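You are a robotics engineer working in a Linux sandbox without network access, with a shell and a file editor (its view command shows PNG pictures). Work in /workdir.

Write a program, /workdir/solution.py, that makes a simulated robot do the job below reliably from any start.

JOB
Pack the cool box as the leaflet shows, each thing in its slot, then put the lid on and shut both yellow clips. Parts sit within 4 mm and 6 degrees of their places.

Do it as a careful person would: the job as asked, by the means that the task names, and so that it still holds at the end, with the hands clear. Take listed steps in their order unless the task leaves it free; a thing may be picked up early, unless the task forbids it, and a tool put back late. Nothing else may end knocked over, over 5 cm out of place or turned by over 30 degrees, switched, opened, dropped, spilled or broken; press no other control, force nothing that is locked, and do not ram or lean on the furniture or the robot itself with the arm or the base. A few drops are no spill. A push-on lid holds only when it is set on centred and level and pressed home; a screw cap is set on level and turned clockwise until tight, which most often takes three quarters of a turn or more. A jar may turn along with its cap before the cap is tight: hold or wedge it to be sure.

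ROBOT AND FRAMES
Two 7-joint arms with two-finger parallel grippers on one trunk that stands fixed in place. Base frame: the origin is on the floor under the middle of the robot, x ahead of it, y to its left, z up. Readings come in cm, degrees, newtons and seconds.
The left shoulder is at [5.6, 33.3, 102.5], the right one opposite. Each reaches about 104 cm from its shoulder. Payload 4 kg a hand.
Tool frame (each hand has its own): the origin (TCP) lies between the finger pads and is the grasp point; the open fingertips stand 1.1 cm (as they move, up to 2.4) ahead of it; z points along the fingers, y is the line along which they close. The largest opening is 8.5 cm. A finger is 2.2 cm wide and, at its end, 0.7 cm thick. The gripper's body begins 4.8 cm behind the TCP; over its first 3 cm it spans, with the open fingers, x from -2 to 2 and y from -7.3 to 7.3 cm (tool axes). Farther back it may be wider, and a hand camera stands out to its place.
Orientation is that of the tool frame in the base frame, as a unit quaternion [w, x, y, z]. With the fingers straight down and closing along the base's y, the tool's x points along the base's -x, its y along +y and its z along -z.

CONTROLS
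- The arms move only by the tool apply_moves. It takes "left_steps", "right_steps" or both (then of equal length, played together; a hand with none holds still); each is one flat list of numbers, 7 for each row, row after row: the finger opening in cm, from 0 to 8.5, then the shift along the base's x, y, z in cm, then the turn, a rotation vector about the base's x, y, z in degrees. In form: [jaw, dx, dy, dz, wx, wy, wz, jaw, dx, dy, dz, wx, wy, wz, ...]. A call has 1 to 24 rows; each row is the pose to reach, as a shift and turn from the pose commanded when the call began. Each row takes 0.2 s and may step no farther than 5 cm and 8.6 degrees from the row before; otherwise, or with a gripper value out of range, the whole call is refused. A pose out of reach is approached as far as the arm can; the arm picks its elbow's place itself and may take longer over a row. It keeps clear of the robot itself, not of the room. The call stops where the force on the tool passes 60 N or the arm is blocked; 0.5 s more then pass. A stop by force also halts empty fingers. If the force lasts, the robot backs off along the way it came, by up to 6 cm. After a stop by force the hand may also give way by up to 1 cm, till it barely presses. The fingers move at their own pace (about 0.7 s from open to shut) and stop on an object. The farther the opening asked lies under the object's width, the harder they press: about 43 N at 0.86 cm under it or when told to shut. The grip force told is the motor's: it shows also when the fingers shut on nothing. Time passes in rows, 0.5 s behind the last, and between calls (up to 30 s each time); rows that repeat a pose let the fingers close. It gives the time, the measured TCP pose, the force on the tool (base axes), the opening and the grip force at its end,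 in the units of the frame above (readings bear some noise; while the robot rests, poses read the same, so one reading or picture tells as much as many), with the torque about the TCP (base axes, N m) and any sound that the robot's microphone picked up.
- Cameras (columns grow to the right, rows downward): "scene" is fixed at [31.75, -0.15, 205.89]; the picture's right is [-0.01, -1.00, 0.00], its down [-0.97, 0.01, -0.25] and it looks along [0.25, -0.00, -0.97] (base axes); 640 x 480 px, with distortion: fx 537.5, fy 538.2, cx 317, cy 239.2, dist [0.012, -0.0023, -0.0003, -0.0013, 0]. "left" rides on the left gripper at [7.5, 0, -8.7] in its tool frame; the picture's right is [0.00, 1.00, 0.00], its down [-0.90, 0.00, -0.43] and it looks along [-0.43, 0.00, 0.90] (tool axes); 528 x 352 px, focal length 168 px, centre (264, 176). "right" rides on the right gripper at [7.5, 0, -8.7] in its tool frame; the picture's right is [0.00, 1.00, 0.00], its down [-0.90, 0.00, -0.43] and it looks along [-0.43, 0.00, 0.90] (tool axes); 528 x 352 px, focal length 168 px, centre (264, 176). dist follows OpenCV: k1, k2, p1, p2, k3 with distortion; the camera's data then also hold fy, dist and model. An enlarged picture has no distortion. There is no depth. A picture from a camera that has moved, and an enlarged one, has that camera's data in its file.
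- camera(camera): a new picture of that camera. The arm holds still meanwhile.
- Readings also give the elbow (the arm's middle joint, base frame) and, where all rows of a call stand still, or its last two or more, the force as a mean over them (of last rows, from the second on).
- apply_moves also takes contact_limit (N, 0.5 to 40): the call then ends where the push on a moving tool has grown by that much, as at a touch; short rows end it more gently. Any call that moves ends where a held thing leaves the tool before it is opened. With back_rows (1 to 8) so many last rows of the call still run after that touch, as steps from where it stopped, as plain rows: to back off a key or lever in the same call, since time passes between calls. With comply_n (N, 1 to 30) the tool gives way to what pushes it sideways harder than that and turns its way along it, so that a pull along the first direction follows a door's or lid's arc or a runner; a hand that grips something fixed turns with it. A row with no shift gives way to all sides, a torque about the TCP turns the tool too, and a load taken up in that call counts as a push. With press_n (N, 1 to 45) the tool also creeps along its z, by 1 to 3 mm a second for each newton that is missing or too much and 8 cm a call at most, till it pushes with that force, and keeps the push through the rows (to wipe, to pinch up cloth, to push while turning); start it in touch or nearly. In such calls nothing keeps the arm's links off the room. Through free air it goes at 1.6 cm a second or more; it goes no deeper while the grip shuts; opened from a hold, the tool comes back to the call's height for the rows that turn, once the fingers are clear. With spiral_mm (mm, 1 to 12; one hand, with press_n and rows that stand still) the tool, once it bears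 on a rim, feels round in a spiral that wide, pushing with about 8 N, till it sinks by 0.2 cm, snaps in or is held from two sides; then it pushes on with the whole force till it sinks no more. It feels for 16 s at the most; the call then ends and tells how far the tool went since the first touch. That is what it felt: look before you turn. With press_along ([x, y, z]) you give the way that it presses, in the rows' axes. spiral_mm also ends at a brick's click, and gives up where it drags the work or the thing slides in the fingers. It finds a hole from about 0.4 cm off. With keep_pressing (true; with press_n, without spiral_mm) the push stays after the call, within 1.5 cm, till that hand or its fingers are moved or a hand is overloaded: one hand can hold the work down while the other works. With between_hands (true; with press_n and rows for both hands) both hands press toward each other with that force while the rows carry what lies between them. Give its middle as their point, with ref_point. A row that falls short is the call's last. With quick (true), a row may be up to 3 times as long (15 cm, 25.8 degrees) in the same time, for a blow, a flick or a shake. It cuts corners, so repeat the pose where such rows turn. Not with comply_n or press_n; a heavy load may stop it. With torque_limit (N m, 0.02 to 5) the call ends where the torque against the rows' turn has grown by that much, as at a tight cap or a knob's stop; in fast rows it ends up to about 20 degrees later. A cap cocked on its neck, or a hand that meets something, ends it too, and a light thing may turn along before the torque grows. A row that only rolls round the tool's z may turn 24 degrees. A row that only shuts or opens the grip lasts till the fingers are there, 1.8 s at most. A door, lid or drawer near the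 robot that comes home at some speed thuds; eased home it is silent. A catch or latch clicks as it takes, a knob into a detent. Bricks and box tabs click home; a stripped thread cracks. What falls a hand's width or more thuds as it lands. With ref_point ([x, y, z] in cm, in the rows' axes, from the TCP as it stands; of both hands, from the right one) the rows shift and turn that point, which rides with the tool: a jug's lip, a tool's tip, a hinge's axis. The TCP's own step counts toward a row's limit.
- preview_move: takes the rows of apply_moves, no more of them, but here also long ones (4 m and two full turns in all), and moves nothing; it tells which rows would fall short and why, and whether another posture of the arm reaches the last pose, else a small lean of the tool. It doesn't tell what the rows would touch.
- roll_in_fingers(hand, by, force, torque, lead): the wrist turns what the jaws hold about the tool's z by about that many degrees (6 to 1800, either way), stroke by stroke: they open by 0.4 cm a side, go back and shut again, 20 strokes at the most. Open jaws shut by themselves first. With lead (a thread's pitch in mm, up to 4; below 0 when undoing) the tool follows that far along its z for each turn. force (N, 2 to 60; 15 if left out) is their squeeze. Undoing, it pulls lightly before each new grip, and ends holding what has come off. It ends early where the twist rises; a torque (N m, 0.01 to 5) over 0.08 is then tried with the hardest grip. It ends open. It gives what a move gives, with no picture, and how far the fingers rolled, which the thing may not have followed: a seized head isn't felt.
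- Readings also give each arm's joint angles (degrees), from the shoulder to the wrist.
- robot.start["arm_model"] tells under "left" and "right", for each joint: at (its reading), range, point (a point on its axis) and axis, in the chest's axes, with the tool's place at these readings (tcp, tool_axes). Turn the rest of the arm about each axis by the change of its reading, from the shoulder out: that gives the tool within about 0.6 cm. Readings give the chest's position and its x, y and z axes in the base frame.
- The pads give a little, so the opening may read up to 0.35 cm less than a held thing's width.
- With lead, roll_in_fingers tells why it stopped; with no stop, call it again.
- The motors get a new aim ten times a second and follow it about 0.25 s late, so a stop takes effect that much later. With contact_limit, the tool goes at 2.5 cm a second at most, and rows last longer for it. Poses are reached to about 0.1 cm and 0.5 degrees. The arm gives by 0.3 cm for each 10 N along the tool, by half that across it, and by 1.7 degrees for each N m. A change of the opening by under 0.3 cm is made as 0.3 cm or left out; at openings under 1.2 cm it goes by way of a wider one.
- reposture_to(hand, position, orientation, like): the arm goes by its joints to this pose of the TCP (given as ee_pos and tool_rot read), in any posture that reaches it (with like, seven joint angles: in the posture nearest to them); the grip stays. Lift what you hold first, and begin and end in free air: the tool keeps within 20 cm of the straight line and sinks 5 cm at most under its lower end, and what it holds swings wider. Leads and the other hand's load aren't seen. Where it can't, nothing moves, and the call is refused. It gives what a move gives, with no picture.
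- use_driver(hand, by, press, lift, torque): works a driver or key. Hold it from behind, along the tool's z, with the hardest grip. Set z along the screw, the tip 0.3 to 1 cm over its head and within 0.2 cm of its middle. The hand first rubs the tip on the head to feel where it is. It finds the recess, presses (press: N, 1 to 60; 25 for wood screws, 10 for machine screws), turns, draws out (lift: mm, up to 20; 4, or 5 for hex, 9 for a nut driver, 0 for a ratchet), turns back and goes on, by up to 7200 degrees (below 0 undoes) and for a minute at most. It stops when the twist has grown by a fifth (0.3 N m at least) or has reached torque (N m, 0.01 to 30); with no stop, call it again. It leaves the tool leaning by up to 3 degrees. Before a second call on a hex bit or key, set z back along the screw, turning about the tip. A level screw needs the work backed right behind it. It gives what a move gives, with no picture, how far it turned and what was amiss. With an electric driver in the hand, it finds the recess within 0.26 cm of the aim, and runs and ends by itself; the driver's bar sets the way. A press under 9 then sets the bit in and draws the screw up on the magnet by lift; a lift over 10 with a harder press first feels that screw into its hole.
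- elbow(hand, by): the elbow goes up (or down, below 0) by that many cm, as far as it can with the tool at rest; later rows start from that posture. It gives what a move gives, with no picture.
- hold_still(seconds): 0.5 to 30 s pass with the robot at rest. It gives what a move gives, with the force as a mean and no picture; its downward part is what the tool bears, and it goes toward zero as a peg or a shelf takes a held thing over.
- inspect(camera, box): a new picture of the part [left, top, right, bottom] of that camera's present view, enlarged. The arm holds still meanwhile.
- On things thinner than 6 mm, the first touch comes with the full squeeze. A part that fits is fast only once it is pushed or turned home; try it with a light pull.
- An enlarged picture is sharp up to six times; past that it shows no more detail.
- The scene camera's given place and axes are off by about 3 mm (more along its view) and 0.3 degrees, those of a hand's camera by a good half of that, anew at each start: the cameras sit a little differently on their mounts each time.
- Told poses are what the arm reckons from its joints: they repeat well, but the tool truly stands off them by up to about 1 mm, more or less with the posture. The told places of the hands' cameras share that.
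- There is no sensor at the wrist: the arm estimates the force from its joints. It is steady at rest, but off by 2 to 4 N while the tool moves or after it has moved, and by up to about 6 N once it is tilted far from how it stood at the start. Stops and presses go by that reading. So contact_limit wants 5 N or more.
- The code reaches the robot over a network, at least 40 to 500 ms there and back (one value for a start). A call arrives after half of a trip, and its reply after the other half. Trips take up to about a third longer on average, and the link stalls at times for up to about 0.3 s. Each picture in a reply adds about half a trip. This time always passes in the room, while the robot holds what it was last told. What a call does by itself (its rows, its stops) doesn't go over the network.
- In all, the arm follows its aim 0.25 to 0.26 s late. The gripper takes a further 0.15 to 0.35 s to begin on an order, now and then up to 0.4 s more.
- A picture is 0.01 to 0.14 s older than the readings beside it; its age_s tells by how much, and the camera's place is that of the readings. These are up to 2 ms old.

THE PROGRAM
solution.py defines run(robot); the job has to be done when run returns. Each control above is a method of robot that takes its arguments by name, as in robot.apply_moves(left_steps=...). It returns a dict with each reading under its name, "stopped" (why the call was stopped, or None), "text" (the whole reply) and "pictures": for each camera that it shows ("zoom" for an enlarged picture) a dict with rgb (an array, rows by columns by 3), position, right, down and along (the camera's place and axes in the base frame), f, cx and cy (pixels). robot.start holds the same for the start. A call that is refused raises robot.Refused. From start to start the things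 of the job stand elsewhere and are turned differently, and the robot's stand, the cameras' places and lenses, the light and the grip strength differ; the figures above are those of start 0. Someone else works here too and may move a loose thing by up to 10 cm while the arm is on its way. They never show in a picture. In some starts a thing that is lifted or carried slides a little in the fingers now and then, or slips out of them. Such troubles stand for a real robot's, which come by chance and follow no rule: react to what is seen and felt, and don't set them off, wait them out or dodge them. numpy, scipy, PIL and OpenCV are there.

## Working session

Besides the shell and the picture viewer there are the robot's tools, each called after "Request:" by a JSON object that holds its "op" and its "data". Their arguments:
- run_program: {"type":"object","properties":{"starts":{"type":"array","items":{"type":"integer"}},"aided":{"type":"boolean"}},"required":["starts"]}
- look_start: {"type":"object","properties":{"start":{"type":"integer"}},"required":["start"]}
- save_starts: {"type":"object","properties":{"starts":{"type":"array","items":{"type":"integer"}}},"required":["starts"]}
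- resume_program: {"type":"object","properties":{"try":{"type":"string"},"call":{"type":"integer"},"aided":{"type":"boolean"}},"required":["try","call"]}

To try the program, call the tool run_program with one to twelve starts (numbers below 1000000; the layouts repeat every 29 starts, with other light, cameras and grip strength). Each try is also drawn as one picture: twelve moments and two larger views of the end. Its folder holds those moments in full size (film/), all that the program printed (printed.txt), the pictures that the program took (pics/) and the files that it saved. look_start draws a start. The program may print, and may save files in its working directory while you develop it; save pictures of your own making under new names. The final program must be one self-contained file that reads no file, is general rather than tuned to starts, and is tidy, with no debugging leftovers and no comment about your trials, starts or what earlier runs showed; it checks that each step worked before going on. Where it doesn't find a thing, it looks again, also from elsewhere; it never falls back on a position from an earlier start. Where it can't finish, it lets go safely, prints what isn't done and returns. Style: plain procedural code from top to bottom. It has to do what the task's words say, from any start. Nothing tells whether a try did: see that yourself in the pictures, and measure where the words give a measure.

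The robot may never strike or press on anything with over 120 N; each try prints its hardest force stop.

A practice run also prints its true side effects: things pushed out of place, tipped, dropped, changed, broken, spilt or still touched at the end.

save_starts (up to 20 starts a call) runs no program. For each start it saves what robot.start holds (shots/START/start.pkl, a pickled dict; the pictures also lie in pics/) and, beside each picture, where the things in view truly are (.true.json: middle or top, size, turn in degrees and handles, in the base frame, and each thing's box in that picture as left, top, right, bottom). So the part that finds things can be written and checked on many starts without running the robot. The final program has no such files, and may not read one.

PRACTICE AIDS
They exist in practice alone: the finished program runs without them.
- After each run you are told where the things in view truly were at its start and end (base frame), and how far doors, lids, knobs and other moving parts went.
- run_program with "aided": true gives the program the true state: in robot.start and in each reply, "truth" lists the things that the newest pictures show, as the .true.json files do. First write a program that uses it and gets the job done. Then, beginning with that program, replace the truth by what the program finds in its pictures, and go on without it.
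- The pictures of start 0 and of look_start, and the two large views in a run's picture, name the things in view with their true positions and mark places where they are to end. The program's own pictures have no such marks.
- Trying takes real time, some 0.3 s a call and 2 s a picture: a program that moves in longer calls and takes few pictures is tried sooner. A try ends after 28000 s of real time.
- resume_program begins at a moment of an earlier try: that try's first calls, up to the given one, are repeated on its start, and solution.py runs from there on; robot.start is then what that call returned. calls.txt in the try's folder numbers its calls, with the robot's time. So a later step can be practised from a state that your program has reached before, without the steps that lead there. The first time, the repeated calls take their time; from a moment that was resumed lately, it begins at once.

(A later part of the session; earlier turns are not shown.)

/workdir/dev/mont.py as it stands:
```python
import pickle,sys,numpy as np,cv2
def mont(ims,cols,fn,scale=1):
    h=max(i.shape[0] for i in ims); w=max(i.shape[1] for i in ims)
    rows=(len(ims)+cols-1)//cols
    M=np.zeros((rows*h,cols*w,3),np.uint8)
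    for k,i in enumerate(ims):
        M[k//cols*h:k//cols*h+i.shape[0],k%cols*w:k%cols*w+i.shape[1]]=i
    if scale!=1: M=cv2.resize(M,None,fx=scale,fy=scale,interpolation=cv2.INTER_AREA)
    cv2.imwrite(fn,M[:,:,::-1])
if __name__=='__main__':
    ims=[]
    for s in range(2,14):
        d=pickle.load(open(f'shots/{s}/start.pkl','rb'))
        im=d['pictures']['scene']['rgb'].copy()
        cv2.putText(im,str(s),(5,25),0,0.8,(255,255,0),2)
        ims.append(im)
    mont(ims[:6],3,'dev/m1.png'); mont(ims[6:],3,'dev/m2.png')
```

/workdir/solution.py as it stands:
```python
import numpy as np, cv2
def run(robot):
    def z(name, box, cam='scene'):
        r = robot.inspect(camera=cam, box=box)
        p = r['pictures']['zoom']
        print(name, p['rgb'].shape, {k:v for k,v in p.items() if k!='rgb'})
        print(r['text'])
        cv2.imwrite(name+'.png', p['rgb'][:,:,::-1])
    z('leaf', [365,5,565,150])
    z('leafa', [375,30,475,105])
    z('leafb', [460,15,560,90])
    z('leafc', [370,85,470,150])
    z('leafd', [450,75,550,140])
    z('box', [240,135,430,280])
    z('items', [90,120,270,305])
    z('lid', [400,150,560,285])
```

View /workdir/dev/m1.png

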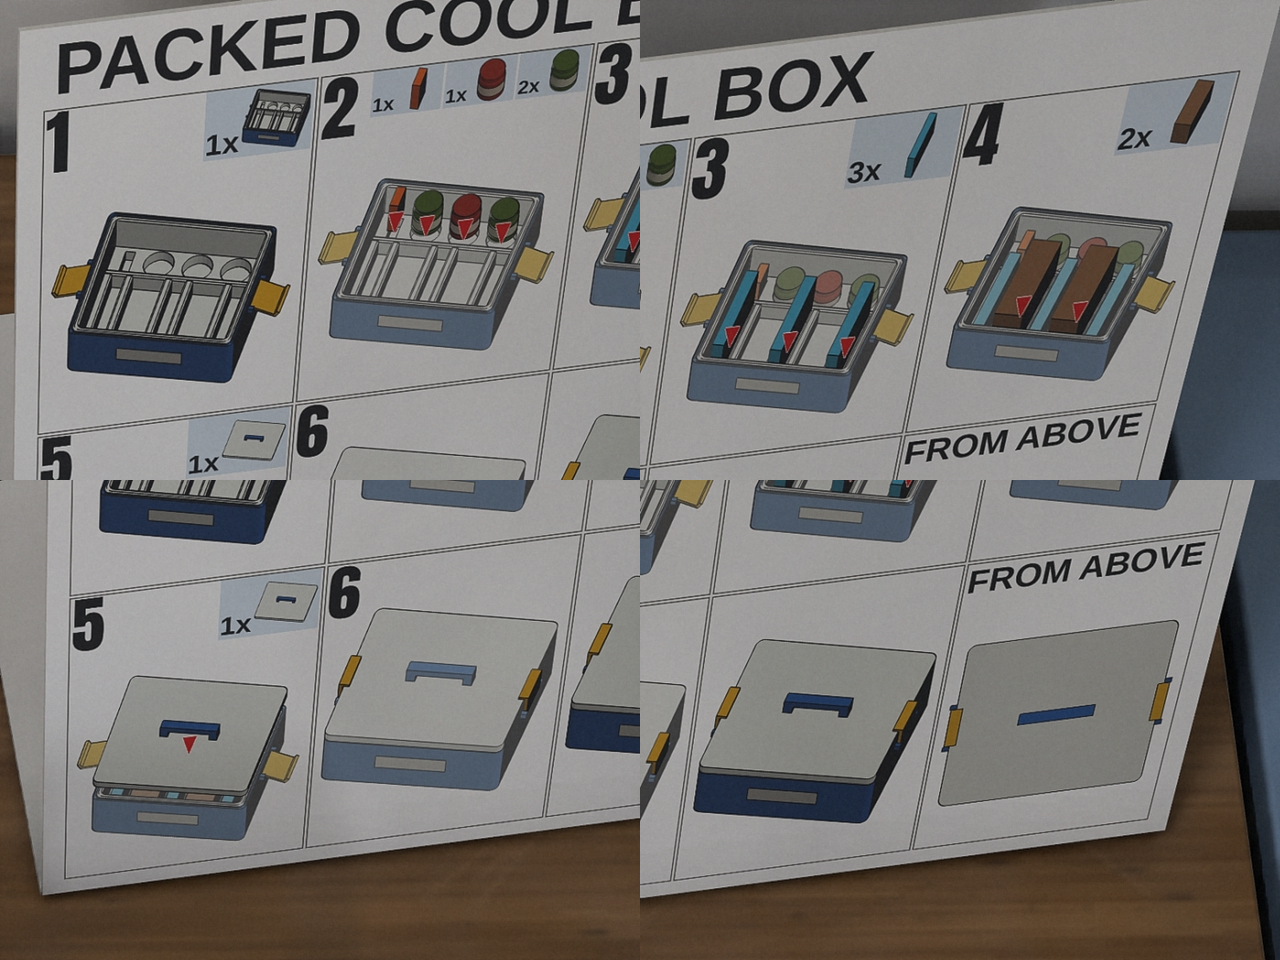

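View /workdir/dev/m2.png

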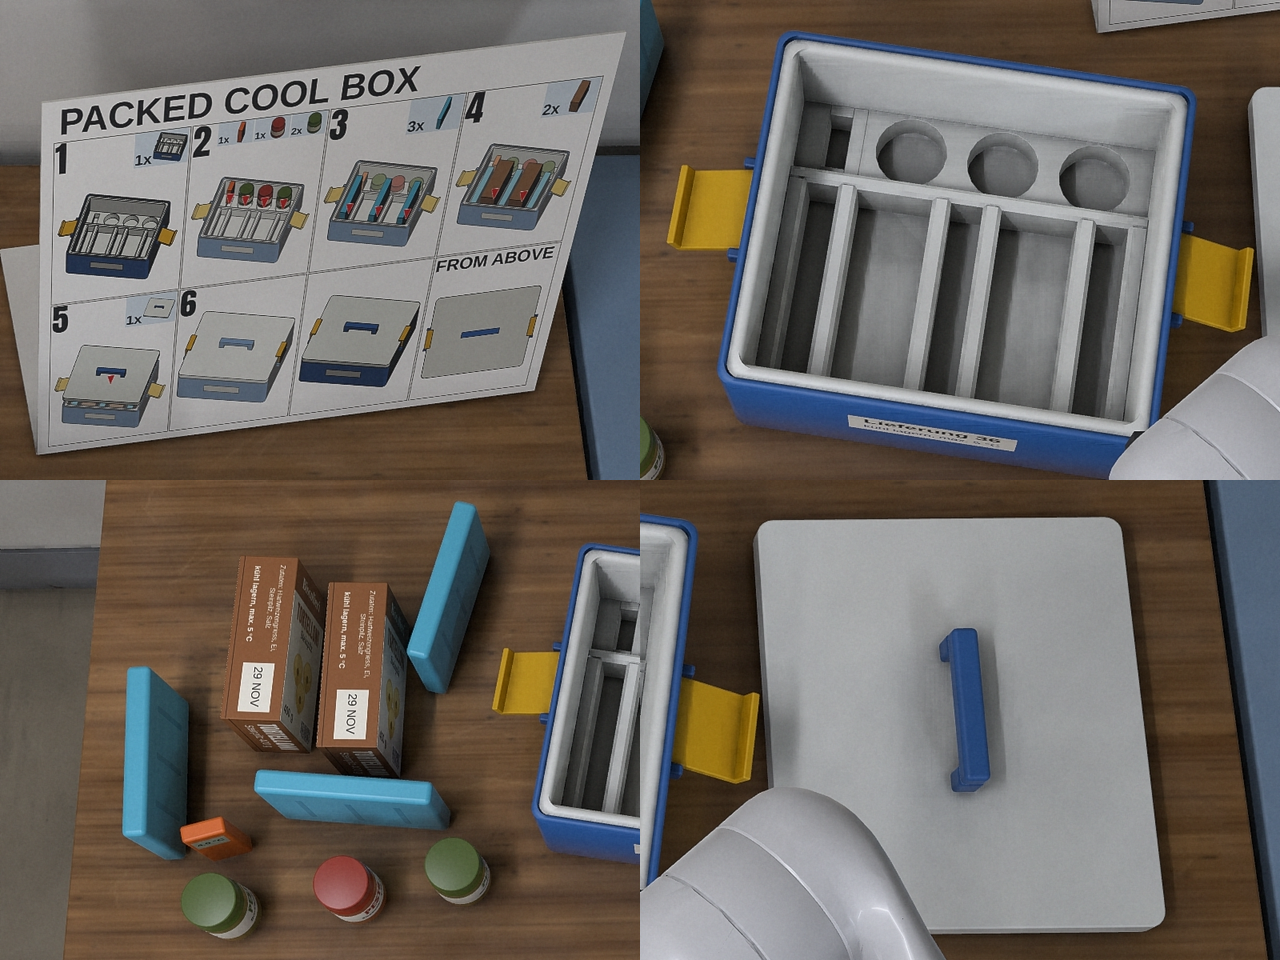

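View /workdir/runs/003_start0/film.png

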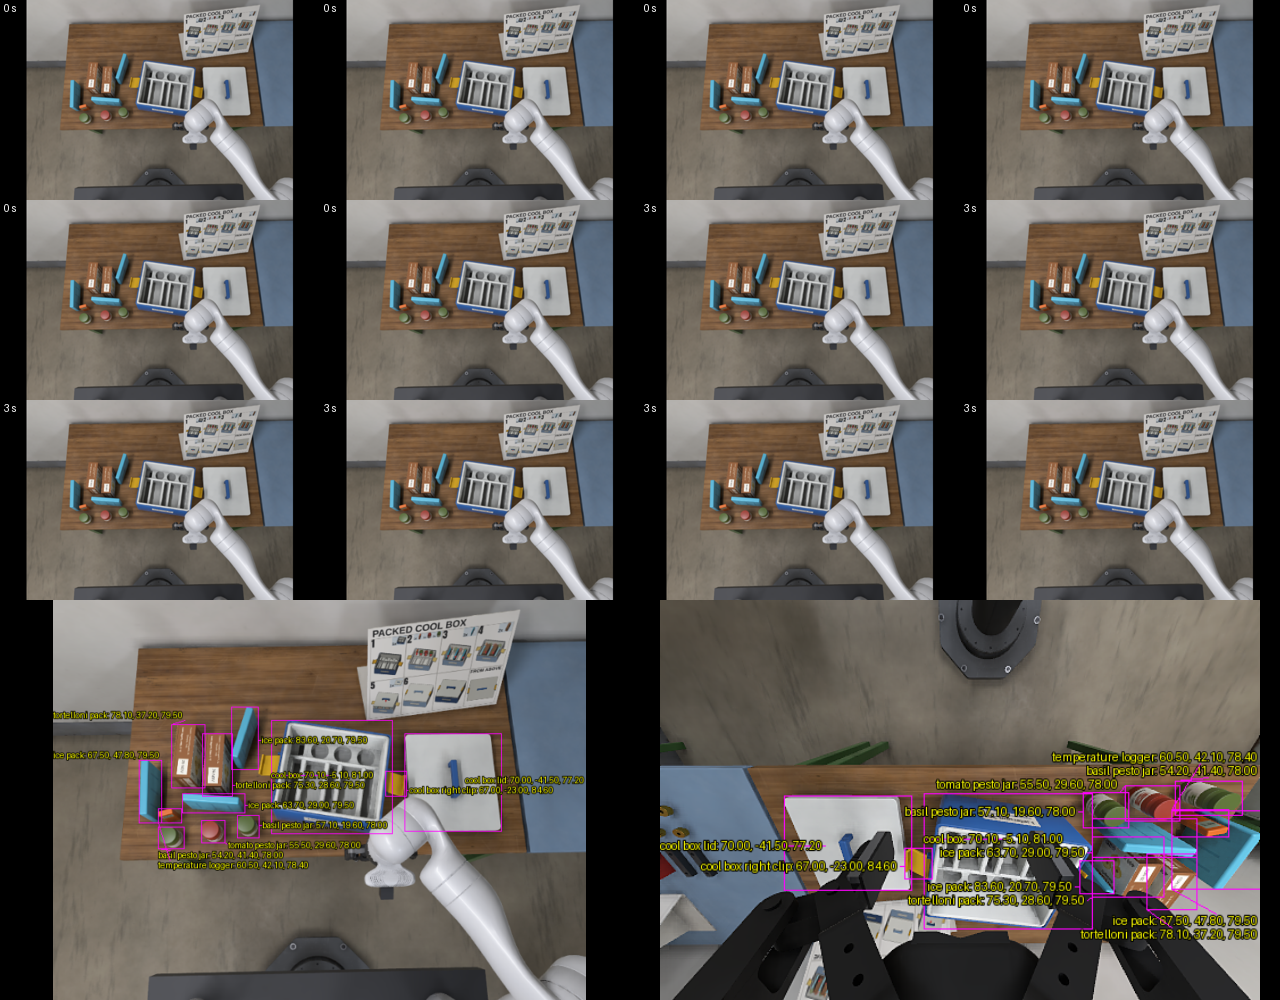

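```bash
cd /workdir; cat shots/0/pics/000_right.true.json; echo; python3 - <<'E'
import json,pickle,numpy as np
for s in range(15):
    seen={}
    for c in ['scene','left','right']:
        for t in json.load(open(f'/workdir/shots/{s}/pics/000_{c}.true.json'))['things']:
            seen[(t['name'],tuple(t['centre']))]=t
    print(s,' | '.join(f"{k[0].replace('cool box','CB').replace(' pesto jar','')[:7]} {k[1][0]},{k[1][1]},{t.get('yaw','')}" for k,t in sorted(seen.items()) if 'clip' not in k[0]), {t['foot_top_z'][0] for t in seen.values() if 'foot_top_z' in t})
E
```

```text
{"time_s": 0.0, "things": [{"name": "cool box", "centre": [70.1, -5.1, 81.0], "size": [32.2, 26.4, 14.0], "yaw": -100.0, "tilt": 0, "foot_top_z": [74.0, 88.0], "box": [232, 170, 380, 289]}, {"name": "ice pack", "centre": [83.6, 20.7, 79.5], "size": [2.2, 16.0, 11.0], "yaw": -106.0, "tilt": 0, "foot_top_z": [74.0, 85.0], "box": [369, 229, 399, 258]}, {"name": "ice pack", "centre": [67.5, 47.8, 79.5], "size": [2.2, 16.0, 11.0], "yaw": -87.0, "tilt": 0, "foot_top_z": [74.0, 85.0], "box": [450, 185, 528, 254]}, {"name": "ice pack", "centre": [63.7, 29.0, 79.5], "size": [2.2, 16.0, 11.0], "yaw": -5.0, "tilt": 0, "foot_top_z": [74.0, 85.0], "box": [380, 192, 472, 226]}, {"name": "tortelloni pack", "centre": [75.3, 28.6, 79.5], "size": [11.0, 16.0, 5.5], "yaw": -92.0, "tilt": 90, "foot_top_z": [74.0, 85.0], "box": [380, 208, 443, 261]}, {"name": "tortelloni pack", "centre": [78.1, 37.2, 79.5], "size": [11.0, 16.0, 5.5], "yaw": -93.0, "tilt": 90, "foot_top_z": [74.0, 85.0], "box": [428, 223, 472, 272]}, {"name": "basil pesto jar", "centre": [57.1, 19.6, 78.0], "size": [5.2, 5.2, 8.0], "yaw": -84.0, "tilt": 0, "foot_top_z": [74.0, 82.0], "box": [372, 169, 412, 200]}, {"name": "tomato pesto jar", "centre":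 [55.5, 29.6, 78.0], "size": [5.2, 5.2, 8.0], "yaw": -109.0, "tilt": 0, "foot_top_z": [74.0, 82.0], "box": [409, 163, 457, 194]}, {"name": "basil pesto jar", "centre": [54.2, 41.4, 78.0], "size": [5.2, 5.2, 8.0], "yaw": -63.0, "tilt": 0, "foot_top_z": [74.0, 82.0], "box": [453, 159, 512, 189]}, {"name": "temperature logger", "centre": [60.5, 42.1, 78.4], "size": [1.6, 4.0, 8.8], "yaw": -165.0, "tilt": 0, "foot_top_z": [74.0, 82.8], "box": [450, 184, 500, 208]}, {"name": "cool box lid", "centre": [70.0, -41.5, 77.2], "size": [30.2, 26.4, 6.4], "yaw": 0.0, "tilt": 0, "foot_top_z": [74.0, 80.4], "box": [109, 172, 221, 255]}, {"name": "cool box right clip", "centre": [67.0, -23.0, 84.6], "handles": [[66.8, -24.4, 83.7]], "moves": "turns", "axis": [0.99, -0.17, 0.0], "pivot": [67.5, -20.5, 85.6], "now": 115.0, "shut_open": [0.0, 115.0], "box": [215, 218, 238, 245]}]}
0 basil 54.2,41.4,-63.0 | basil 57.1,19.6,-84.0 | CB 70.1,-5.1,-100.0 | CB lid 70.0,-41.5,0.0 | ice pac 63.7,29.0,-5.0 | ice pac 67.5,47.8,-87.0 | ice pac 83.6,20.7,-106.0 | tempera 60.5,42.1,-165.0 | tomato 55.5,29.6,-109.0 | tortell 75.3,28.6,-92.0 | tortell 78.1,37.2,-93.0 {74.0}
1 basil 54.9,19.3,-105.0 | basil 55.2,40.5,-100.0 | CB 66.6,-3.9,-99.0 | CB lid 67.5,-40.0,-5.0 | ice pac 63.2,24.9,-3.0 | ice pac 74.5,20.1,-98.0 | ice pac 77.7,48.3,-77.0 | tempera 62.4,45.8,-179.0 | tomato 53.2,30.3,-98.0 | tortell 75.4,38.5,-89.0 | tortell 78.1,28.2,-84.0 {74.0}
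2 basil 52.8,21.8,-92.0 | basil 54.6,37.7,-96.0 | CB 65.0,-1.2,-86.0 | CB lid 67.4,-34.2,-4.0 | ice pac 61.9,29.8,0.0 | ice pac 72.1,47.7,-92.0 | ice pac 80.0,22.9,-93.0 | tempera 60.5,43.1,166.0 | tomato 54.4,29.0,-82.0 | tortell 75.4,38.0,-85.0 | tortell 81.5,29.3,-87.0 {74.0}
3 basil 53.1,21.2,-85.0 | basil 57.2,42.2,-94.0 | CB 68.3,-3.2,-75.0 | CB lid 68.4,-41.4,13.0 | ice pac 62.3,29.4,7.0 | ice pac 75.4,21.0,-90.0 | ice pac 76.6,48.1,-124.0 | tempera 63.4,41.7,177.0 | tomato 54.0,29.6,-83.0 | tortell 75.2,36.1,-81.0 | tortell 81.8,27.1,-89.0 {74.0}
4 basil 55.1,39.8,-90.0 | basil 56.3,16.4,-101.0 | CB 67.7,-4.8,-90.0 | CB lid 68.1,-38.4,9.0 | ice pac 63.2,26.4,7.0 | ice pac 77.3,46.9,-106.0 | ice pac 78.7,20.1,-85.0 | tempera 60.4,41.7,173.0 | tomato 53.0,25.1,-85.0 | tortell 76.1,38.2,-87.0 | tortell 76.9,29.6,-92.0 {74.0}
5 basil 53.4,19.8,-102.0 | basil 56.3,36.4,-94.0 | CB 70.1,-3.5,-93.0 | CB lid 70.3,-41.3,-9.0 | ice pac 63.4,29.4,1.0 | ice pac 66.1,48.1,-89.0 | ice pac 84.4,22.8,-94.0 | tempera 69.3,37.9,179.0 | tomato 55.3,28.7,-94.0 | tortell 75.2,29.6,-91.0 | tortell 81.0,37.4,-90.0 {74.0}
6 basil 53.3,21.6,-92.0 | basil 55.1,41.8,-73.0 | CB 68.8,-3.0,-72.0 | CB lid 72.1,-43.5,-10.0 | ice pac 62.2,28.3,5.0 | ice pac 74.6,20.9,-95.0 | ice pac 79.9,45.2,-88.0 | tempera 64.7,45.2,-160.0 | tomato 54.8,30.4,-94.0 | tortell 74.3,28.7,-93.0 | tortell 76.4,37.6,-83.0 {74.0}
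7 basil 54.8,41.1,-76.0 | basil 56.4,20.3,-80.0 | CB 67.0,-3.6,-102.0 | CB lid 68.3,-40.5,12.0 | ice pac 63.1,27.4,-1.0 | ice pac 77.6,44.6,-84.0 | ice pac 81.1,19.2,-85.0 | tempera 61.5,39.3,179.0 | tomato 53.7,30.2,-83.0 | tortell 75.9,38.1,-88.0 | tortell 78.9,28.6,-81.0 {74.0}
8 basil 54.5,21.3,-92.0 | basil 57.4,41.7,-92.0 | CB 67.0,-4.7,-101.0 | CB lid 69.5,-39.3,3.0 | ice pac 63.1,25.1,-2.0 | ice pac 75.2,20.6,-105.0 | ice pac 77.1,48.8,-122.0 | tempera 75.3,38.3,-158.0 | tomato 56.9,29.5,-106.0 | tortell 74.5,28.6,-92.0 | tortell 86.7,37.2,-80.0 {74.0}
9 basil 54.1,41.4,-113.0 | basil 57.7,20.1,-78.0 | CB 65.5,-4.1,-85.0 | CB lid 70.9,-42.4,16.0 | ice pac 64.8,26.5,8.0 | ice pac 73.9,45.8,-101.0 | ice pac 78.4,21.0,-98.0 | tempera 60.2,44.0,-180.0 | tomato 52.9,29.8,-89.0 | tortell 76.6,28.6,-89.0 | tortell 77.8,37.7,-89.0 {74.0}
10 basil 55.2,20.3,-86.0 | basil 57.2,41.6,-99.0 | CB 71.0,-4.1,-102.0 | CB lid 67.5,-43.3,3.0 | ice pac 62.0,27.6,1.0 | ice pac 67.2,48.7,-92.0 | ice pac 83.0,19.5,-97.0 | tempera 63.7,42.6,-176.0 | tomato 55.7,30.1,-93.0 | tortell 74.3,28.9,-84.0 | tortell 76.1,37.3,-87.0 {74.0}
11 basil 55.6,37.9,-102.0 | basil 56.5,19.8,-57.0 | CB 65.6,-4.1,-97.0 | CB lid 66.5,-38.6,2.0 | ice pac 64.7,26.0,-10.0 | ice pac 75.0,48.3,-111.0 | ice pac 80.1,17.8,-99.0 | tempera 64.1,38.0,-179.0 | tomato 54.6,30.0,-85.0 | tortell 78.7,28.9,-96.0 | tortell 79.8,37.3,-87.0 {74.0}
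12 basil 54.6,20.6,-82.0 | basil 54.6,40.7,-85.0 | CB 71.1,-1.3,-92.0 | CB lid 70.7,-41.9,15.0 | ice pac 62.2,29.2,0.0 | ice pac 75.6,20.8,-91.0 | ice pac 75.8,45.3,-86.0 | tempera 64.4,45.0,179.0 | tomato 54.1,29.6,-72.0 | tortell 74.2,37.9,-86.0 | tortell 76.7,28.3,-91.0 {74.0}
13 basil 56.6,19.3,-88.0 | basil 57.9,42.5,-87.0 | CB 66.3,-2.6,-96.0 | CB lid 71.6,-39.7,-2.0 | ice pac 62.7,28.7,4.0 | ice pac 66.4,48.4,-87.0 | ice pac 78.6,22.3,-91.0 | tempera 57.3,35.5,-161.0 | tomato 54.4,28.9,-93.0 | tortell 74.2,38.1,-94.0 | tortell 77.8,29.6,-89.0 {74.0}
14 basil 53.1,39.1,-84.0 | basil 53.9,21.1,-81.0 | CB 67.1,-2.7,-79.0 | CB lid 67.5,-40.4,-9.0 | ice pac 63.3,29.2,1.0 | ice pac 78.7,46.5,-111.0 | ice pac 78.8,22.3,-91.0 | tempera 64.0,46.3,-176.0 | tomato 56.5,28.9,-85.0 | tortell 75.5,37.0,-90.0 | tortell 78.6,28.9,-82.0 {74.0}
```

```bash
cd /workdir; cat > dev/base.py <<'E'
import numpy as np, cv2, pickle
from scipy.spatial.transform import Rotation as Rot
S = {}
def down(yaw):
    return Rot.from_euler('z', yaw, degrees=True).as_matrix() @ np.diag([-1., 1, -1])
def pose(h):
    q = S['r'][h+'_tool_rot']
    return np.array(S['r'][h+'_ee_pos'], float), Rot.from_quat([q[1], q[2], q[3], q[0]]).as_matrix()
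def go(robot, h, p=None, R=None, jaw=None, step=4.0, turn=8.0, **kw):
    p0, R0 = pose(h)
    p = p0 if p is None else np.array(p, float); R = R0 if R is None else R
    if jaw is not None: S['jaw'][h] = jaw
    d = p-p0; w = Rot.from_matrix(R@R0.T).as_rotvec(degrees=True)
    n = max(1, int(np.ceil(max(np.linalg.norm(d)/step, np.linalg.norm(w)/turn))))
    while n > 0:
        k = min(n, 24)
        rows = []
        for i in range(1, k+1):
            rows += [S['jaw'][h]] + list(d*i/n) + list(w*i/n)
        r = robot.apply_moves(**{h+'_steps': [float(x) for x in rows]}, **kw)
        S['r'] = r
        if r['stopped']: print('STOP', r['stopped']); break
        d = d*(n-k)/n; w = w*(n-k)/n; n -= k
    return r
def keep(name, p):
    pickle.dump(p, open(name+'.pkl', 'wb')); cv2.imwrite(name+'.png', p['rgb'][:, :, ::-1])
def init(robot):
    S['r'] = robot.start; S['jaw'] = {'left': 8.5, 'right': 8.5}
E
cat dev/base.py > solution.py; cat >> solution.py <<'E'
def run(robot):
    init(robot)
    r=go(robot,'right',[40,-45,112])
    print(r.keys(), r['pictures'].keys()); print(r['text'])
    r=robot.camera(camera='scene'); print(r.keys(), r['text']); keep('scene',r['pictures']['scene'])
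    r=robot.inspect(camera='scene',box=[240,135,430,280]); keep('sz',r['pictures']['zoom'])
    r=go(robot,'left',[55,30,110],down(0))
    for i,(p,yaw) in enumerate([([66,-5,108],-10),([76,-6,104],-10),([68,5,102],-10),([66,-15,102],-10),([56,-3,100],-10),([70,-5,103],-100),([70,-5,103],80)]):
        r=go(robot,'left',p,down(yaw),jaw=8.5)
        print(r['text'])
        r=robot.camera(camera='left'); keep(f'h{i}',r['pictures']['left'])
        r=robot.inspect(camera='left',box=[132,40,396,216]); keep(f'z{i}',r['pictures']['zoom'])
E
```

```text
(no output)
```

Request:
{"op": "run_program", "data": {"starts": [0], "aided": true}}

```text
start 0: the program ran to its end; ended at 22 s after 25 calls; force stops 0; side effects: none; picture: runs/004_start0/film.png
truly, at the start (base frame, cm): cool box middle [70.1, -5.1, 81.0], turned -100.0 degrees; ice pack middle [83.6, 20.7, 79.5], turned -106.0 degrees; ice pack middle [67.5, 47.8, 79.5], turned -87.0 degrees; ice pack middle [63.7, 29.0, 79.5], turned -5.0 degrees; tortelloni pack middle [75.3, 28.6, 79.5], turned -92.0 degrees; tortelloni pack middle [78.1, 37.2, 79.5], turned -93.0 degrees; basil pesto jar middle [57.1, 19.6, 78.0], turned -84.0 degrees; tomato pesto jar middle [55.5, 29.6, 78.0], turned -109.0 degrees; basil pesto jar middle [54.2, 41.4, 78.0], turned -63.0 degrees; temperature logger middle [60.5, 42.1, 78.4], turned -165.0 degrees; cool box lid middle [70.0, -41.5, 77.2], turned 0.0 degrees; cool box right clip middle [67.0, -23.0, 84.6], turned to 115.0 degrees (shut 0.0, open 115.0)
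truly, at the end (base frame, cm): cool box middle [70.1, -5.1, 81.0], turned -100.0 degrees; ice pack middle [83.6, 20.7, 79.5], turned -106.0 degrees; ice pack middle [67.5, 47.8, 79.5], turned -87.0 degrees; ice pack middle [63.7, 29.0, 79.5], turned -5.0 degrees; tortelloni pack middle [75.3, 28.6, 79.5], turned -92.0 degrees; tortelloni pack middle [78.1, 37.2, 79.5], turned -93.0 degrees; basil pesto jar middle [57.1, 19.6, 78.0], turned -84.0 degrees; tomato pesto jar middle [55.5, 29.6, 78.0], turned -109.0 degrees; basil pesto jar middle [54.2, 41.4, 78.0], turned -63.0 degrees; temperature logger middle [60.5, 42.1, 78.4], turned -165.0 degrees; cool box lid middle [70.0, -41.5, 77.2], turned 0.0 degrees; cool box left clip middle [73.3, 12.8, 84.6], turned to 115.0 degrees (shut 0.0, open 115.0); cool box right clip middle [67.0, -23.0, 84.6], turned to 115.0 degrees (shut 0.0, open 115.0)
truly, parts that move: cool box right clip turns from 0 (shut) to 115 (open) degrees: 115 at the start, 115 to 115 on the way, 115 at the end; cool box left clip turns from 0 (shut) to 115 (open) degrees: 115 at the start, 115 to 115 on the way, 115 at the end
torque: [0.14, -0.08, -0.06]
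left_gripper_width: 8.53
left_grip_force: 0.0
left_joint angles: [58.6, 69.2, 109.3, 48.7, -86.2, 117.5, -175.3]
left_elbow: [27.79, 0.02, 116.81]
right_ee_pos: [40.01, -44.9, 112.01]
right_tool_rot: [0.001, 0.0, 1.0, 0.0]
right_wrist_force: [-1.3, 0.4, 0.6]
right_wrist_torque: [-0.04, -0.17, -0.04]
right_gripper_width: 8.53
right_grip_force: 0.1
right_joint angles: [-75.8, 22.2, -82.0, 84.6, 22.0, 91.8, 175.3]
right_elbow: [8.7, -48.11, 141.71]
left joints allow a turn about the tool's z of: [350.0, 0.0]
chest position: [0.0, -0.01, 102.5]
chest axes: [[1.0, -0.0001, 0.0], [0.0001, 1.0, -0.0001], [0.0, 0.0001, 1.0]]
clock: 19.7
left_ee_pos: [62.51, -3.91, 101.37]
left_tool_rot: [0.005, 0.437, 0.9, 0.003]
left_wrist_force: [-0.1, -1.5, -1.5]
left_wrist_torque: [0.15, -0.14, -0.05]
left_gripper_width: 8.53
left_grip_force: 0.0
left_joint angles: [35.3, 65.1, 89.6, 2.1, -88.2, 114.4, -160.9]
left_elbow: [38.0, 11.81, 119.59]
left hand out of reach, approached as far as the arm can: row 6 (row 6: joint 4 at its end (1 is at the shoulder); short by 0.6 cm and 3.0 degrees)
right_ee_pos: [40.02, -44.89, 112.01]
right_tool_rot: [0.001, 0.0, 1.0, 0.0]
right_wrist_force: [-1.3, 0.3, 0.6]
right_wrist_torque: [-0.07, -0.13, -0.1]
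right_gripper_width: 8.53
right_grip_force: 0.1
right_joint angles: [-75.8, 22.2, -81.9, 84.6, 22.0, 91.8, 175.3]
right_elbow: [8.7, -48.11, 141.71]
left joints allow a turn about the tool's z of: [330.0, -20.0]
chest position: [0.0, -0.01, 102.5]
chest axes: [[1.0, 0.0, 0.0], [0.0, 1.0, 0.0], [0.0, 0.0, 1.0]]
clock: 21.7
left_ee_pos: [62.79, -3.86, 101.4]
left_tool_rot: [0.009, 0.37, 0.929, 0.0]
left_wrist_force: [0.7, -0.7, 0.4]
left_wrist_torque: [0.07, 0.06, -0.06]
left_gripper_width: 8.53
left_grip_force: 0.1
left_joint angles: [35.3, 65.1, 94.1, 2.4, -92.7, 114.1, -169.1]
left_elbow: [38.1, 11.81, 119.59]
left hand out of reach, approached as far as the arm can: row 2 (row 2: joint 4 at its end (1 is at the shoulder); short by 0.6 cm and 7.0 degrees)
right_ee_pos: [40.01, -44.9, 112.01]
right_tool_rot: [0.001, 0.0, 1.0, 0.0]
right_wrist_force: [-1.4, 0.4, 0.6]
right_wrist_torque: [-0.08, -0.14, -0.1]
right_gripper_width: 8.53
right_grip_force: 0.1
right_joint angles: [-75.8, 22.2, -81.9, 84.6, 22.0, 91.9, 175.3]
right_elbow: [8.7, -48.11, 141.71]
left joints allow a turn about the tool's z of: [340.0, -10.0]
chest position: [0.0, -0.01, 102.5]
chest axes: [[1.0, 0.0, 0.0], [0.0, 1.0, 0.0], [0.0, 0.0, 1.0]]
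```

```bash
cd /workdir; grep -v -e '^right_' -e chest runs/004_start0/printed.txt | cut -c1-400; cat runs/004_start0/calls.txt | head -30; cd runs/004_start0; python3 - <<'E'
import cv2,sys,glob
sys.path.insert(0,'/workdir/dev')
from mont import mont
L=lambda n: cv2.imread(f'{n}.png')[:,:,::-1]
mont([L(f'h{i}') for i in range(7)]+[L('z0'),L('z1')],3,'/workdir/dev/m1.png')
E
```

```text
clock: 3.6
left_ee_pos: [26.22, 61.04, 111.04]
left_tool_rot: [0.0, 0.005, 1.0, -0.001]
left_wrist_force: [0.3, -1.1, 0.4]
left_wrist_torque: [0.18, -0.13, 0.11]
left_gripper_width: 8.53
left_grip_force: 0.1
left_joint angles: [-55.1, 4.5, -0.7, 90.0, 0.1, 85.6, -125.1]
left_elbow: [7.41, 35.99, 144.4]
right joints allow a turn about the tool's z of: [360.0, -30.0]
dict_keys(['stopped', 'text', 'taken', 'truth', 'pictures']) taken
clock: 9.9
left_ee_pos: [61.36, 9.65, 108.7]
left_tool_rot: [0.002, 0.053, 0.999, 0.0]
left_wrist_force: [-0.6, -1.4, 0.0]
left_wrist_torque: [0.18, -0.17, 0.09]
left_gripper_width: 8.53
left_grip_force: 0.1
left_joint angles: [41.4, 55.8, 90.1, 34.6, -69.0, 117.4, -175.4]
left_elbow: [33.19, 10.6, 125.59]
left hand out of reach, approached as far as the arm can: row 6 (row 6: joint 6, 7 at its end (1 is at the shoulder); short by 0.7 cm and 0.0 degrees)
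left joints allow a turn about the tool's z of: [360.0, 0.0]
clock: 11.4
left_ee_pos: [61.58, 9.39, 108.63]
left_tool_rot: [0.002, 0.053, 0.999, -0.001]
left_wrist_force: [1.2, 0.2, 0.1]
left_wrist_torque: [-0.02, -0.02, -0.04]
left_gripper_width: 8.53
left_grip_force: 0.1
left_joint angles: [41.0, 56.3, 91.2, 33.7, -70.7, 117.9, -176.0]
left_elbow: [33.47, 10.7, 125.31]
left hand out of reach, approached as far as the arm can: row 1 (row 1: joint 6, 7 at its end (1 is at the shoulder); short by 3.3 cm and 1.0 degrees)
left joints allow a turn about the tool's z of: [360.0, 0.0]
clock: 12.9
left_ee_pos: [62.27, 8.98, 107.71]
left_tool_rot: [0.006, 0.057, 0.998, -0.005]
left_wrist_force: [-0.2, 0.3, -0.2]
left_wrist_torque: [-0.06, -0.25, 0.02]
left_gripper_width: 8.53
left_grip_force: 0.0
left_joint angles: [41.0, 57.8, 93.5, 34.1, -73.8, 117.4, -175.4]
left_elbow: [33.92, 10.28, 124.4]
left hand out of reach, approached as far as the arm can: row 1 (row 1: joint 6, 7 at its end (1 is at the shoulder); short by 2.2 cm and 1.0 degrees)
left joints allow a turn about the tool's z of: [350.0, 0.0]
clock: 14.5
left_ee_pos: [62.23, 8.44, 107.45]
left_tool_rot: [0.006, 0.062, 0.998, -0.005]
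left_wrist_force: [-0.8, -0.5, -0.7]
left_wrist_torque: [0.19, -0.2, 0.02]
left_gripper_width: 8.53
left_grip_force: 0.0
left_joint angles: [41.3, 57.9, 93.2, 33.8, -73.8, 117.2, -175.6]
left_elbow: [33.8, 10.1, 124.3]
left hand out of reach, approached as far as the arm can: row 1 (row 1: joint 6, 7 at its end (1 is at the shoulder); short by 3.0 cm and 0.0 degrees)
left joints allow a turn about the tool's z of: [350.0, 0.0]
clock: 17.0
left_ee_pos: [55.95, -2.85, 100.01]
left_tool_rot: [0.002, 0.089, 0.996, -0.002]
left_wrist_force: [0.7, -1.1, -0.7]
left_wrist_torque: [0.14, -0.08, -0.06]
left_gripper_width: 8.53
left_grip_force: 0.0
left_joint angles: [58.6, 69.2, 109.3, 48.7, -86.2, 117.5, -175.3]
left_elbow: [27.79, 0.02, 116.81]
left joints allow a turn about the tool's z of: [350.0, 0.0]
clock: 19.7
left_ee_pos: [62.51, -3.91, 101.37]
left_tool_rot: [0.005, 0.437, 0.9, 0.003]
left_wrist_force: [-0.1, -1.5, -1.5]
left_wrist_torque: [0.15, -0.14, -0.05]
left_gripper_width: 8.53
left_grip_force: 0.0
left_joint angles: [35.3, 65.1, 89.6, 2.1, -88.2, 114.4, -160.9]
left_elbow: [38.0, 11.81, 119.59]
left hand out of reach, approached as far as the arm can: row 6 (row 6: joint 4 at its end (1 is at the shoulder); short by 0.6 cm and 3.0 degrees)
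left joints allow a turn about the tool's z of: [330.0, -20.0]
clock: 21.7
left_ee_pos: [62.79, -3.86, 101.4]
left_tool_rot: [0.009, 0.37, 0.929, 0.0]
left_wrist_force: [0.7, -0.7, 0.4]
left_wrist_torque: [0.07, 0.06, -0.06]
left_gripper_width: 8.53
left_grip_force: 0.1
left_joint angles: [35.3, 65.1, 94.1, 2.4, -92.7, 114.1, -169.1]
left_elbow: [38.1, 11.81, 119.59]
left hand out of reach, approached as far as the arm can: row 2 (row 2: joint 4 at its end (1 is at the shoulder); short by 0.6 cm and 7.0 degrees)
left joints allow a turn about the tool's z of: [340.0, -10.0]
1 3.6 s apply_moves
2 3.8 s camera
3 4.1 s inspect
4 7.3 s apply_moves
5 9.9 s apply_moves
6 10.1 s camera
7 10.4 s inspect
8 11.4 s apply_moves
9 11.6 s camera
10 11.9 s inspect
11 12.9 s apply_moves
12 13.1 s camera
13 13.5 s inspect
14 14.5 s apply_moves
15 14.7 s camera
16 15.0 s inspect
17 17.0 s apply_moves
18 17.2 s camera
19 17.6 s inspect
20 19.7 s apply_moves
21 19.9 s camera
22 20.2 s inspect
23 21.7 s apply_moves
24 21.9 s camera
25 22.2 s inspect
```

View /workdir/dev/m1.png

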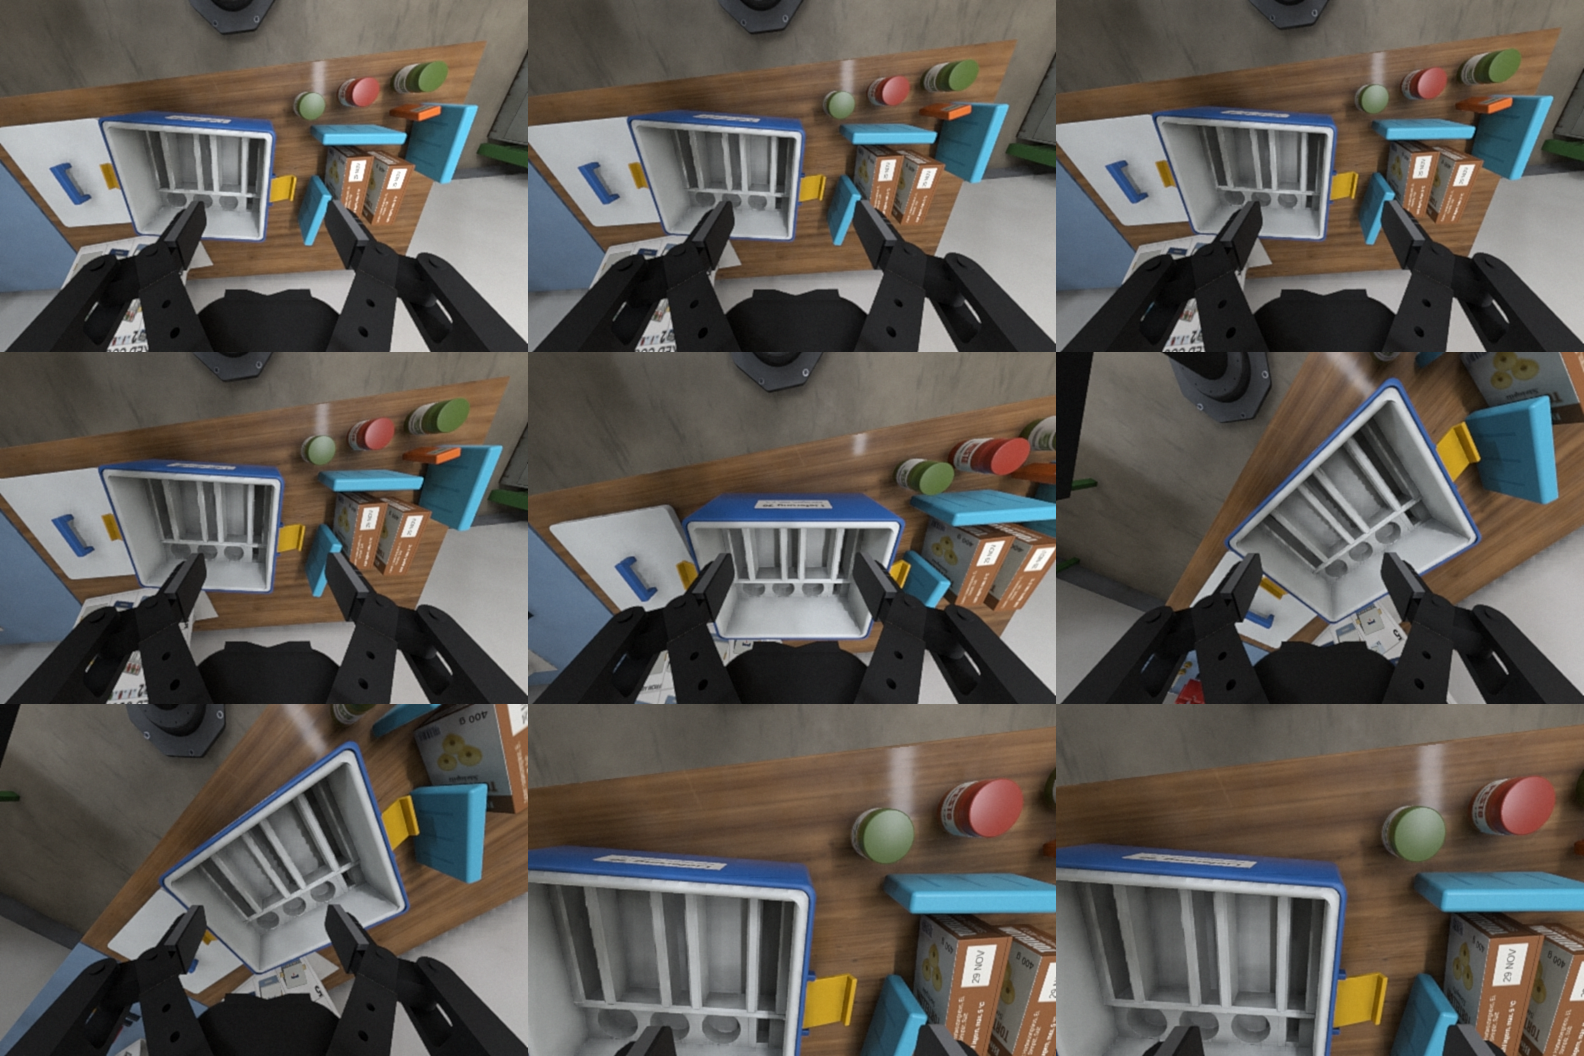

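```bash
cd /workdir; cat > dev/kin.py <<'E'
import numpy as np, pickle
from scipy.spatial.transform import Rotation as Rot
def rotv(v): return Rot.from_rotvec(v, degrees=True).as_matrix()
def tool(yaw, pitch):
    """camera side ahead/up; pitch: fingers lean toward heading yaw"""
    return rotv([0,0,yaw]) @ rotv([0,-pitch,0]) @ np.diag([1.,-1,-1])
def fk(m, q, chest=np.array([0,0,102.5])):
    R=np.eye(3); t=chest.copy(); pts=[]; ax=[]
    for i in range(7):
        p=np.array(m['point'][i]); a=np.array(m['axis'][i]); a=a/np.linalg.norm(a)
        pts.append(R@p+t); ax.append(R@a)
        Ri=rotv(a*(q[i]-m['at'][i]))
        t=t+R@(p-Ri@p); R=R@Ri
    return R@np.array(m['tcp'])+t, R@np.array(m['tool_axes']).T, np.array(pts), np.array(ax)
def ik(m,p,R,q0,qn=None,it=80):
    q=np.array(q0,float); lo,hi=np.array(m['range']).T
    for k in range(it):
        t,Rt,pts,ax=fk(m,q)
        e=np.r_[p-t, 30*Rot.from_matrix(R@Rt.T).as_rotvec()]
        J=np.vstack([np.cross(ax,t-pts).T,30*ax.T])
        Ji=J.T@np.linalg.inv(J@J.T+4*np.eye(6))
        dq=np.degrees(Ji@e)
        if qn is not None and k<it-20: dq+=(np.eye(7)-np.linalg.pinv(J)@J)@(qn-q)*0.2
        dq*=min(1,15/np.abs(dq).max())
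        q=np.clip(q+dq,lo,hi)
    return q,np.linalg.norm(e)
if __name__=='__main__':
    s=pickle.load(open('shots/0/start.pkl','rb')); m=s['arm_model']['left']
    t,R,pts,ax=fk(m,np.zeros(7)); print(t,R,pts,ax,sep='\n')
    t,R,pts,ax=fk(s['arm_model']['right'],np.zeros(7)); print(t,R,pts,ax,sep='\n')
    np.set_printoptions(precision=0,suppress=True)
    qn=np.array([0,45,0,70,0,50,0.])
    for p,yaw,pi in [([77,-14,84],0,30),([77,-14,84],0,45),([77,-14,98],0,45),([82,-12,98],18,45),([82,-12,98],-30,40),([64,-15,100],0,25),([64,-15,100],15,25),([84,20,84],0,25),([84,20,100],0,25),([55,20,84],0,35),([63,28,84],-90,25),([63,28,84],90,25)]:
        q,e=ik(m,np.array(p),tool(yaw,pi),qn,qn); print(p,yaw,pi,q,round(e,2))
    for k in range(15):
        s=pickle.load(open(f'shots/{k}/start.pkl','rb')); print(k,s['left_joint angles'],s['right_joint angles'], fk(s['arm_model']['left'],np.zeros(7))[2][1], fk(s['arm_model']['right'],np.zeros(7))[2][1])
E
python3 dev/kin.py
```

```text
[  5.98905669  32.8726604  206.96429003]
[[-1.00004743e+00 -1.00475663e-04 -1.57774235e-04]
 [ 1.01644247e-04 -1.00004788e+00  1.64589733e-05]
 [-1.70393181e-04  7.71389936e-06  1.00000124e+00]]
[[  6.          33.          89.66      ]
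 [  6.0025029   33.53823205 102.5       ]
 [  5.99941738  34.17775139 123.53489257]
 [  5.99784733  33.53264374 144.57926316]
 [  6.00008104  32.89824908 165.42828565]
 [  5.99324792  32.88768188 176.01425474]
 [  5.98850212  32.870914   192.76427254]]
[[ 0.00000000e+00  0.00000000e+00 -1.00000000e+00]
 [-6.51563509e-05  9.99999998e-01  0.00000000e+00]
 [ 1.35150132e-05 -8.54902833e-06  1.00000000e+00]
 [ 7.33783416e-06  9.99999999e-01  3.52493235e-05]
 [-1.01164922e-04  4.84363310e-05  9.99999994e-01]
 [ 5.75778695e-05  9.99999997e-01 -4.27501700e-05]
 [-1.57774038e-04  1.64589527e-05  9.99999987e-01]]
[  5.98935401 -32.86198227 206.95803697]
[[-1.00000083e+00 -6.37813012e-05 -1.42785227e-04]
 [ 6.54634379e-05 -1.00000084e+00  5.50645124e-05]
 [-1.42788711e-04  5.50553593e-05  1.00000168e+00]]
[[  6.         -33.          89.66      ]
 [  6.00329865 -33.53998992 102.5       ]
 [  5.99842886 -34.17515128 123.53317252]
 [  5.99982777 -33.5343942  144.57744795]
 [  6.00086912 -32.90310186 165.41662905]
 [  5.99461063 -32.88371375 176.00797386]
 [  5.98984167 -32.86122409 192.75800883]]
[[ 0.00000000e+00  0.00000000e+00  1.00000000e+00]
 [ 9.12681771e-05  9.99999996e-01  0.00000000e+00]
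 [ 3.73206532e-05 -3.34237260e-05 -9.99999999e-01]
 [ 1.07773871e-04  9.99999994e-01 -3.47865406e-06]
 [ 1.27535683e-04 -1.07182066e-04 -9.99999986e-01]
 [ 6.45014098e-05  9.99999996e-01 -6.79849461e-05]
 [ 1.42784986e-04 -5.50644193e-05 -9.99999988e-01]]
[77, -14, 84] 0 30 [ 41.  79.  12.  11.   8.  68. -43.] 0.0
[77, -14, 84] 0 45 [ 53.  70.  31.  46.   8.  36. -55.] 0.0
[77, -14, 98] 0 45 [ 49.  61.  22.  36.  14.  52. -50.] 0.0
[82, -12, 98] 18 45 [ 41.  79.  30.   2.   8.  82. -59.] 10.28
[82, -12, 98] -30 40 [30. 62. -2. 30.  3. 49. -2.] 0.0
[64, -15, 100] 0 25 [ 50.  55.  11.  33.   9.  75. -46.] 0.0
[64, -15, 100] 15 25 [ 50.  64.  13.  12.   9.  92. -59.] 0.0
[84, 20, 84] 0 25 [ 13.  61.   5.  50.   1.  45. -12.] 0.0
[84, 20, 100] 0 25 [ 12.  56.   3.  31.   2.  69. -11.] 0.0
[55, 20, 84] 0 35 [ 36.  32.  19. 127. -18. -11.  -5.] 0.0
[63, 28, 84] -90 25 [-28.  56. -40.  75.   8.  58.  88.] 0.0
[63, 28, 84] 90 25 [ 35.  56.  37.  71.  -6.  65. -98.] 0.0
0 [-55.1, 4.5, -0.8, 90.0, 0.1, 85.6, -125.1] [-0.4, 20.1, -40.0, 80.2, 12.8, 84.2, 140.8] [  6.  34. 102.] [  6. -34. 102.]
1 [-46.0, 39.4, -95.4, 84.6, 39.6, 97.6, 135.2] [12.7, 21.6, -26.5, 78.9, 9.6, 81.6, 141.1] [  6.  34. 102.] [  6. -34. 102.]
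2 [122.6, -20.0, 85.5, 91.8, 19.9, 89.8, 142.7] [24.7, 23.7, -14.7, 71.0, 5.8, 86.1, 141.3] [  6.  34. 102.] [  6. -34. 102.]
3 [39.3, 26.0, 65.4, 83.5, -23.6, 85.4, -154.2] [33.7, 16.0, -11.3, 84.0, 3.3, 80.2, 134.9] [  6.  34. 102.] [  6. -34. 102.]
4 [-58.3, 5.8, -4.7, 96.5, 0.5, 77.7, -126.5] [33.4, 16.1, -10.8, 87.5, 3.1, 76.7, 135.4] [  6.  34. 102.] [  6. -34. 102.]
5 [-48.8, 39.5, -94.1, 90.0, 39.4, 92.6, 135.6] [5.1, 18.9, -32.5, 77.1, 10.1, 86.9, 143.2] [  6.  34. 102.] [  6. -34. 102.]
6 [-45.5, 38.8, -96.4, 81.4, 39.3, 100.6, 135.8] [4.1, 21.7, -36.3, 81.4, 12.8, 81.1, 139.5] [  6.  34. 102.] [  6. -34. 102.]
7 [27.9, 25.1, 48.5, 84.7, -19.0, 78.6, -158.3] [13.5, 23.8, -27.2, 81.3, 10.9, 77.5, 138.9] [  6.  34. 102.] [  6. -34. 102.]
8 [-39.9, 30.4, -75.6, 86.4, 29.4, 85.9, 144.2] [23.5, 23.5, -15.8, 73.2, 6.4, 84.1, 141.2] [  6.  34. 102.] [  6. -34. 102.]
9 [27.8, 22.4, 52.1, 81.0, -17.6, 84.9, -156.3] [35.1, 15.7, -9.1, 83.4, 2.5, 81.2, 135.7] [  6.  34. 102.] [  6. -34. 102.]
10 [34.3, 23.8, 56.8, 90.4, -20.3, 76.8, -155.1] [19.7, 24.2, -21.4, 76.3, 8.8, 81.0, 139.1] [  6.  34. 102.] [  6. -34. 102.]
11 [-47.1, 27.0, -95.4, 86.6, 27.0, 95.4, 133.5] [-0.6, 19.6, -39.2, 81.6, 12.3, 83.1, 141.6] [  6.  34. 102.] [  6. -34. 102.]
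12 [-55.1, 4.5, -0.2, 89.0, -0.1, 86.4, -125.3] [35.7, 17.0, -8.7, 88.1, 2.7, 75.1, 135.3] [  6.  34. 102.] [  6. -34. 102.]
13 [44.6, 25.2, 76.0, 90.1, -24.5, 84.0, -147.2] [12.5, 20.1, -25.0, 77.1, 8.3, 84.5, 142.9] [  6.  34. 102.] [  6. -34. 102.]
14 [-42.0, 34.7, -78.8, 93.0, 34.4, 81.3, 139.7] [8.0, 34.4, -32.9, 68.0, 18.0, 82.4, 141.4] [  6.  34. 102.] [  6. -34. 102.]
```

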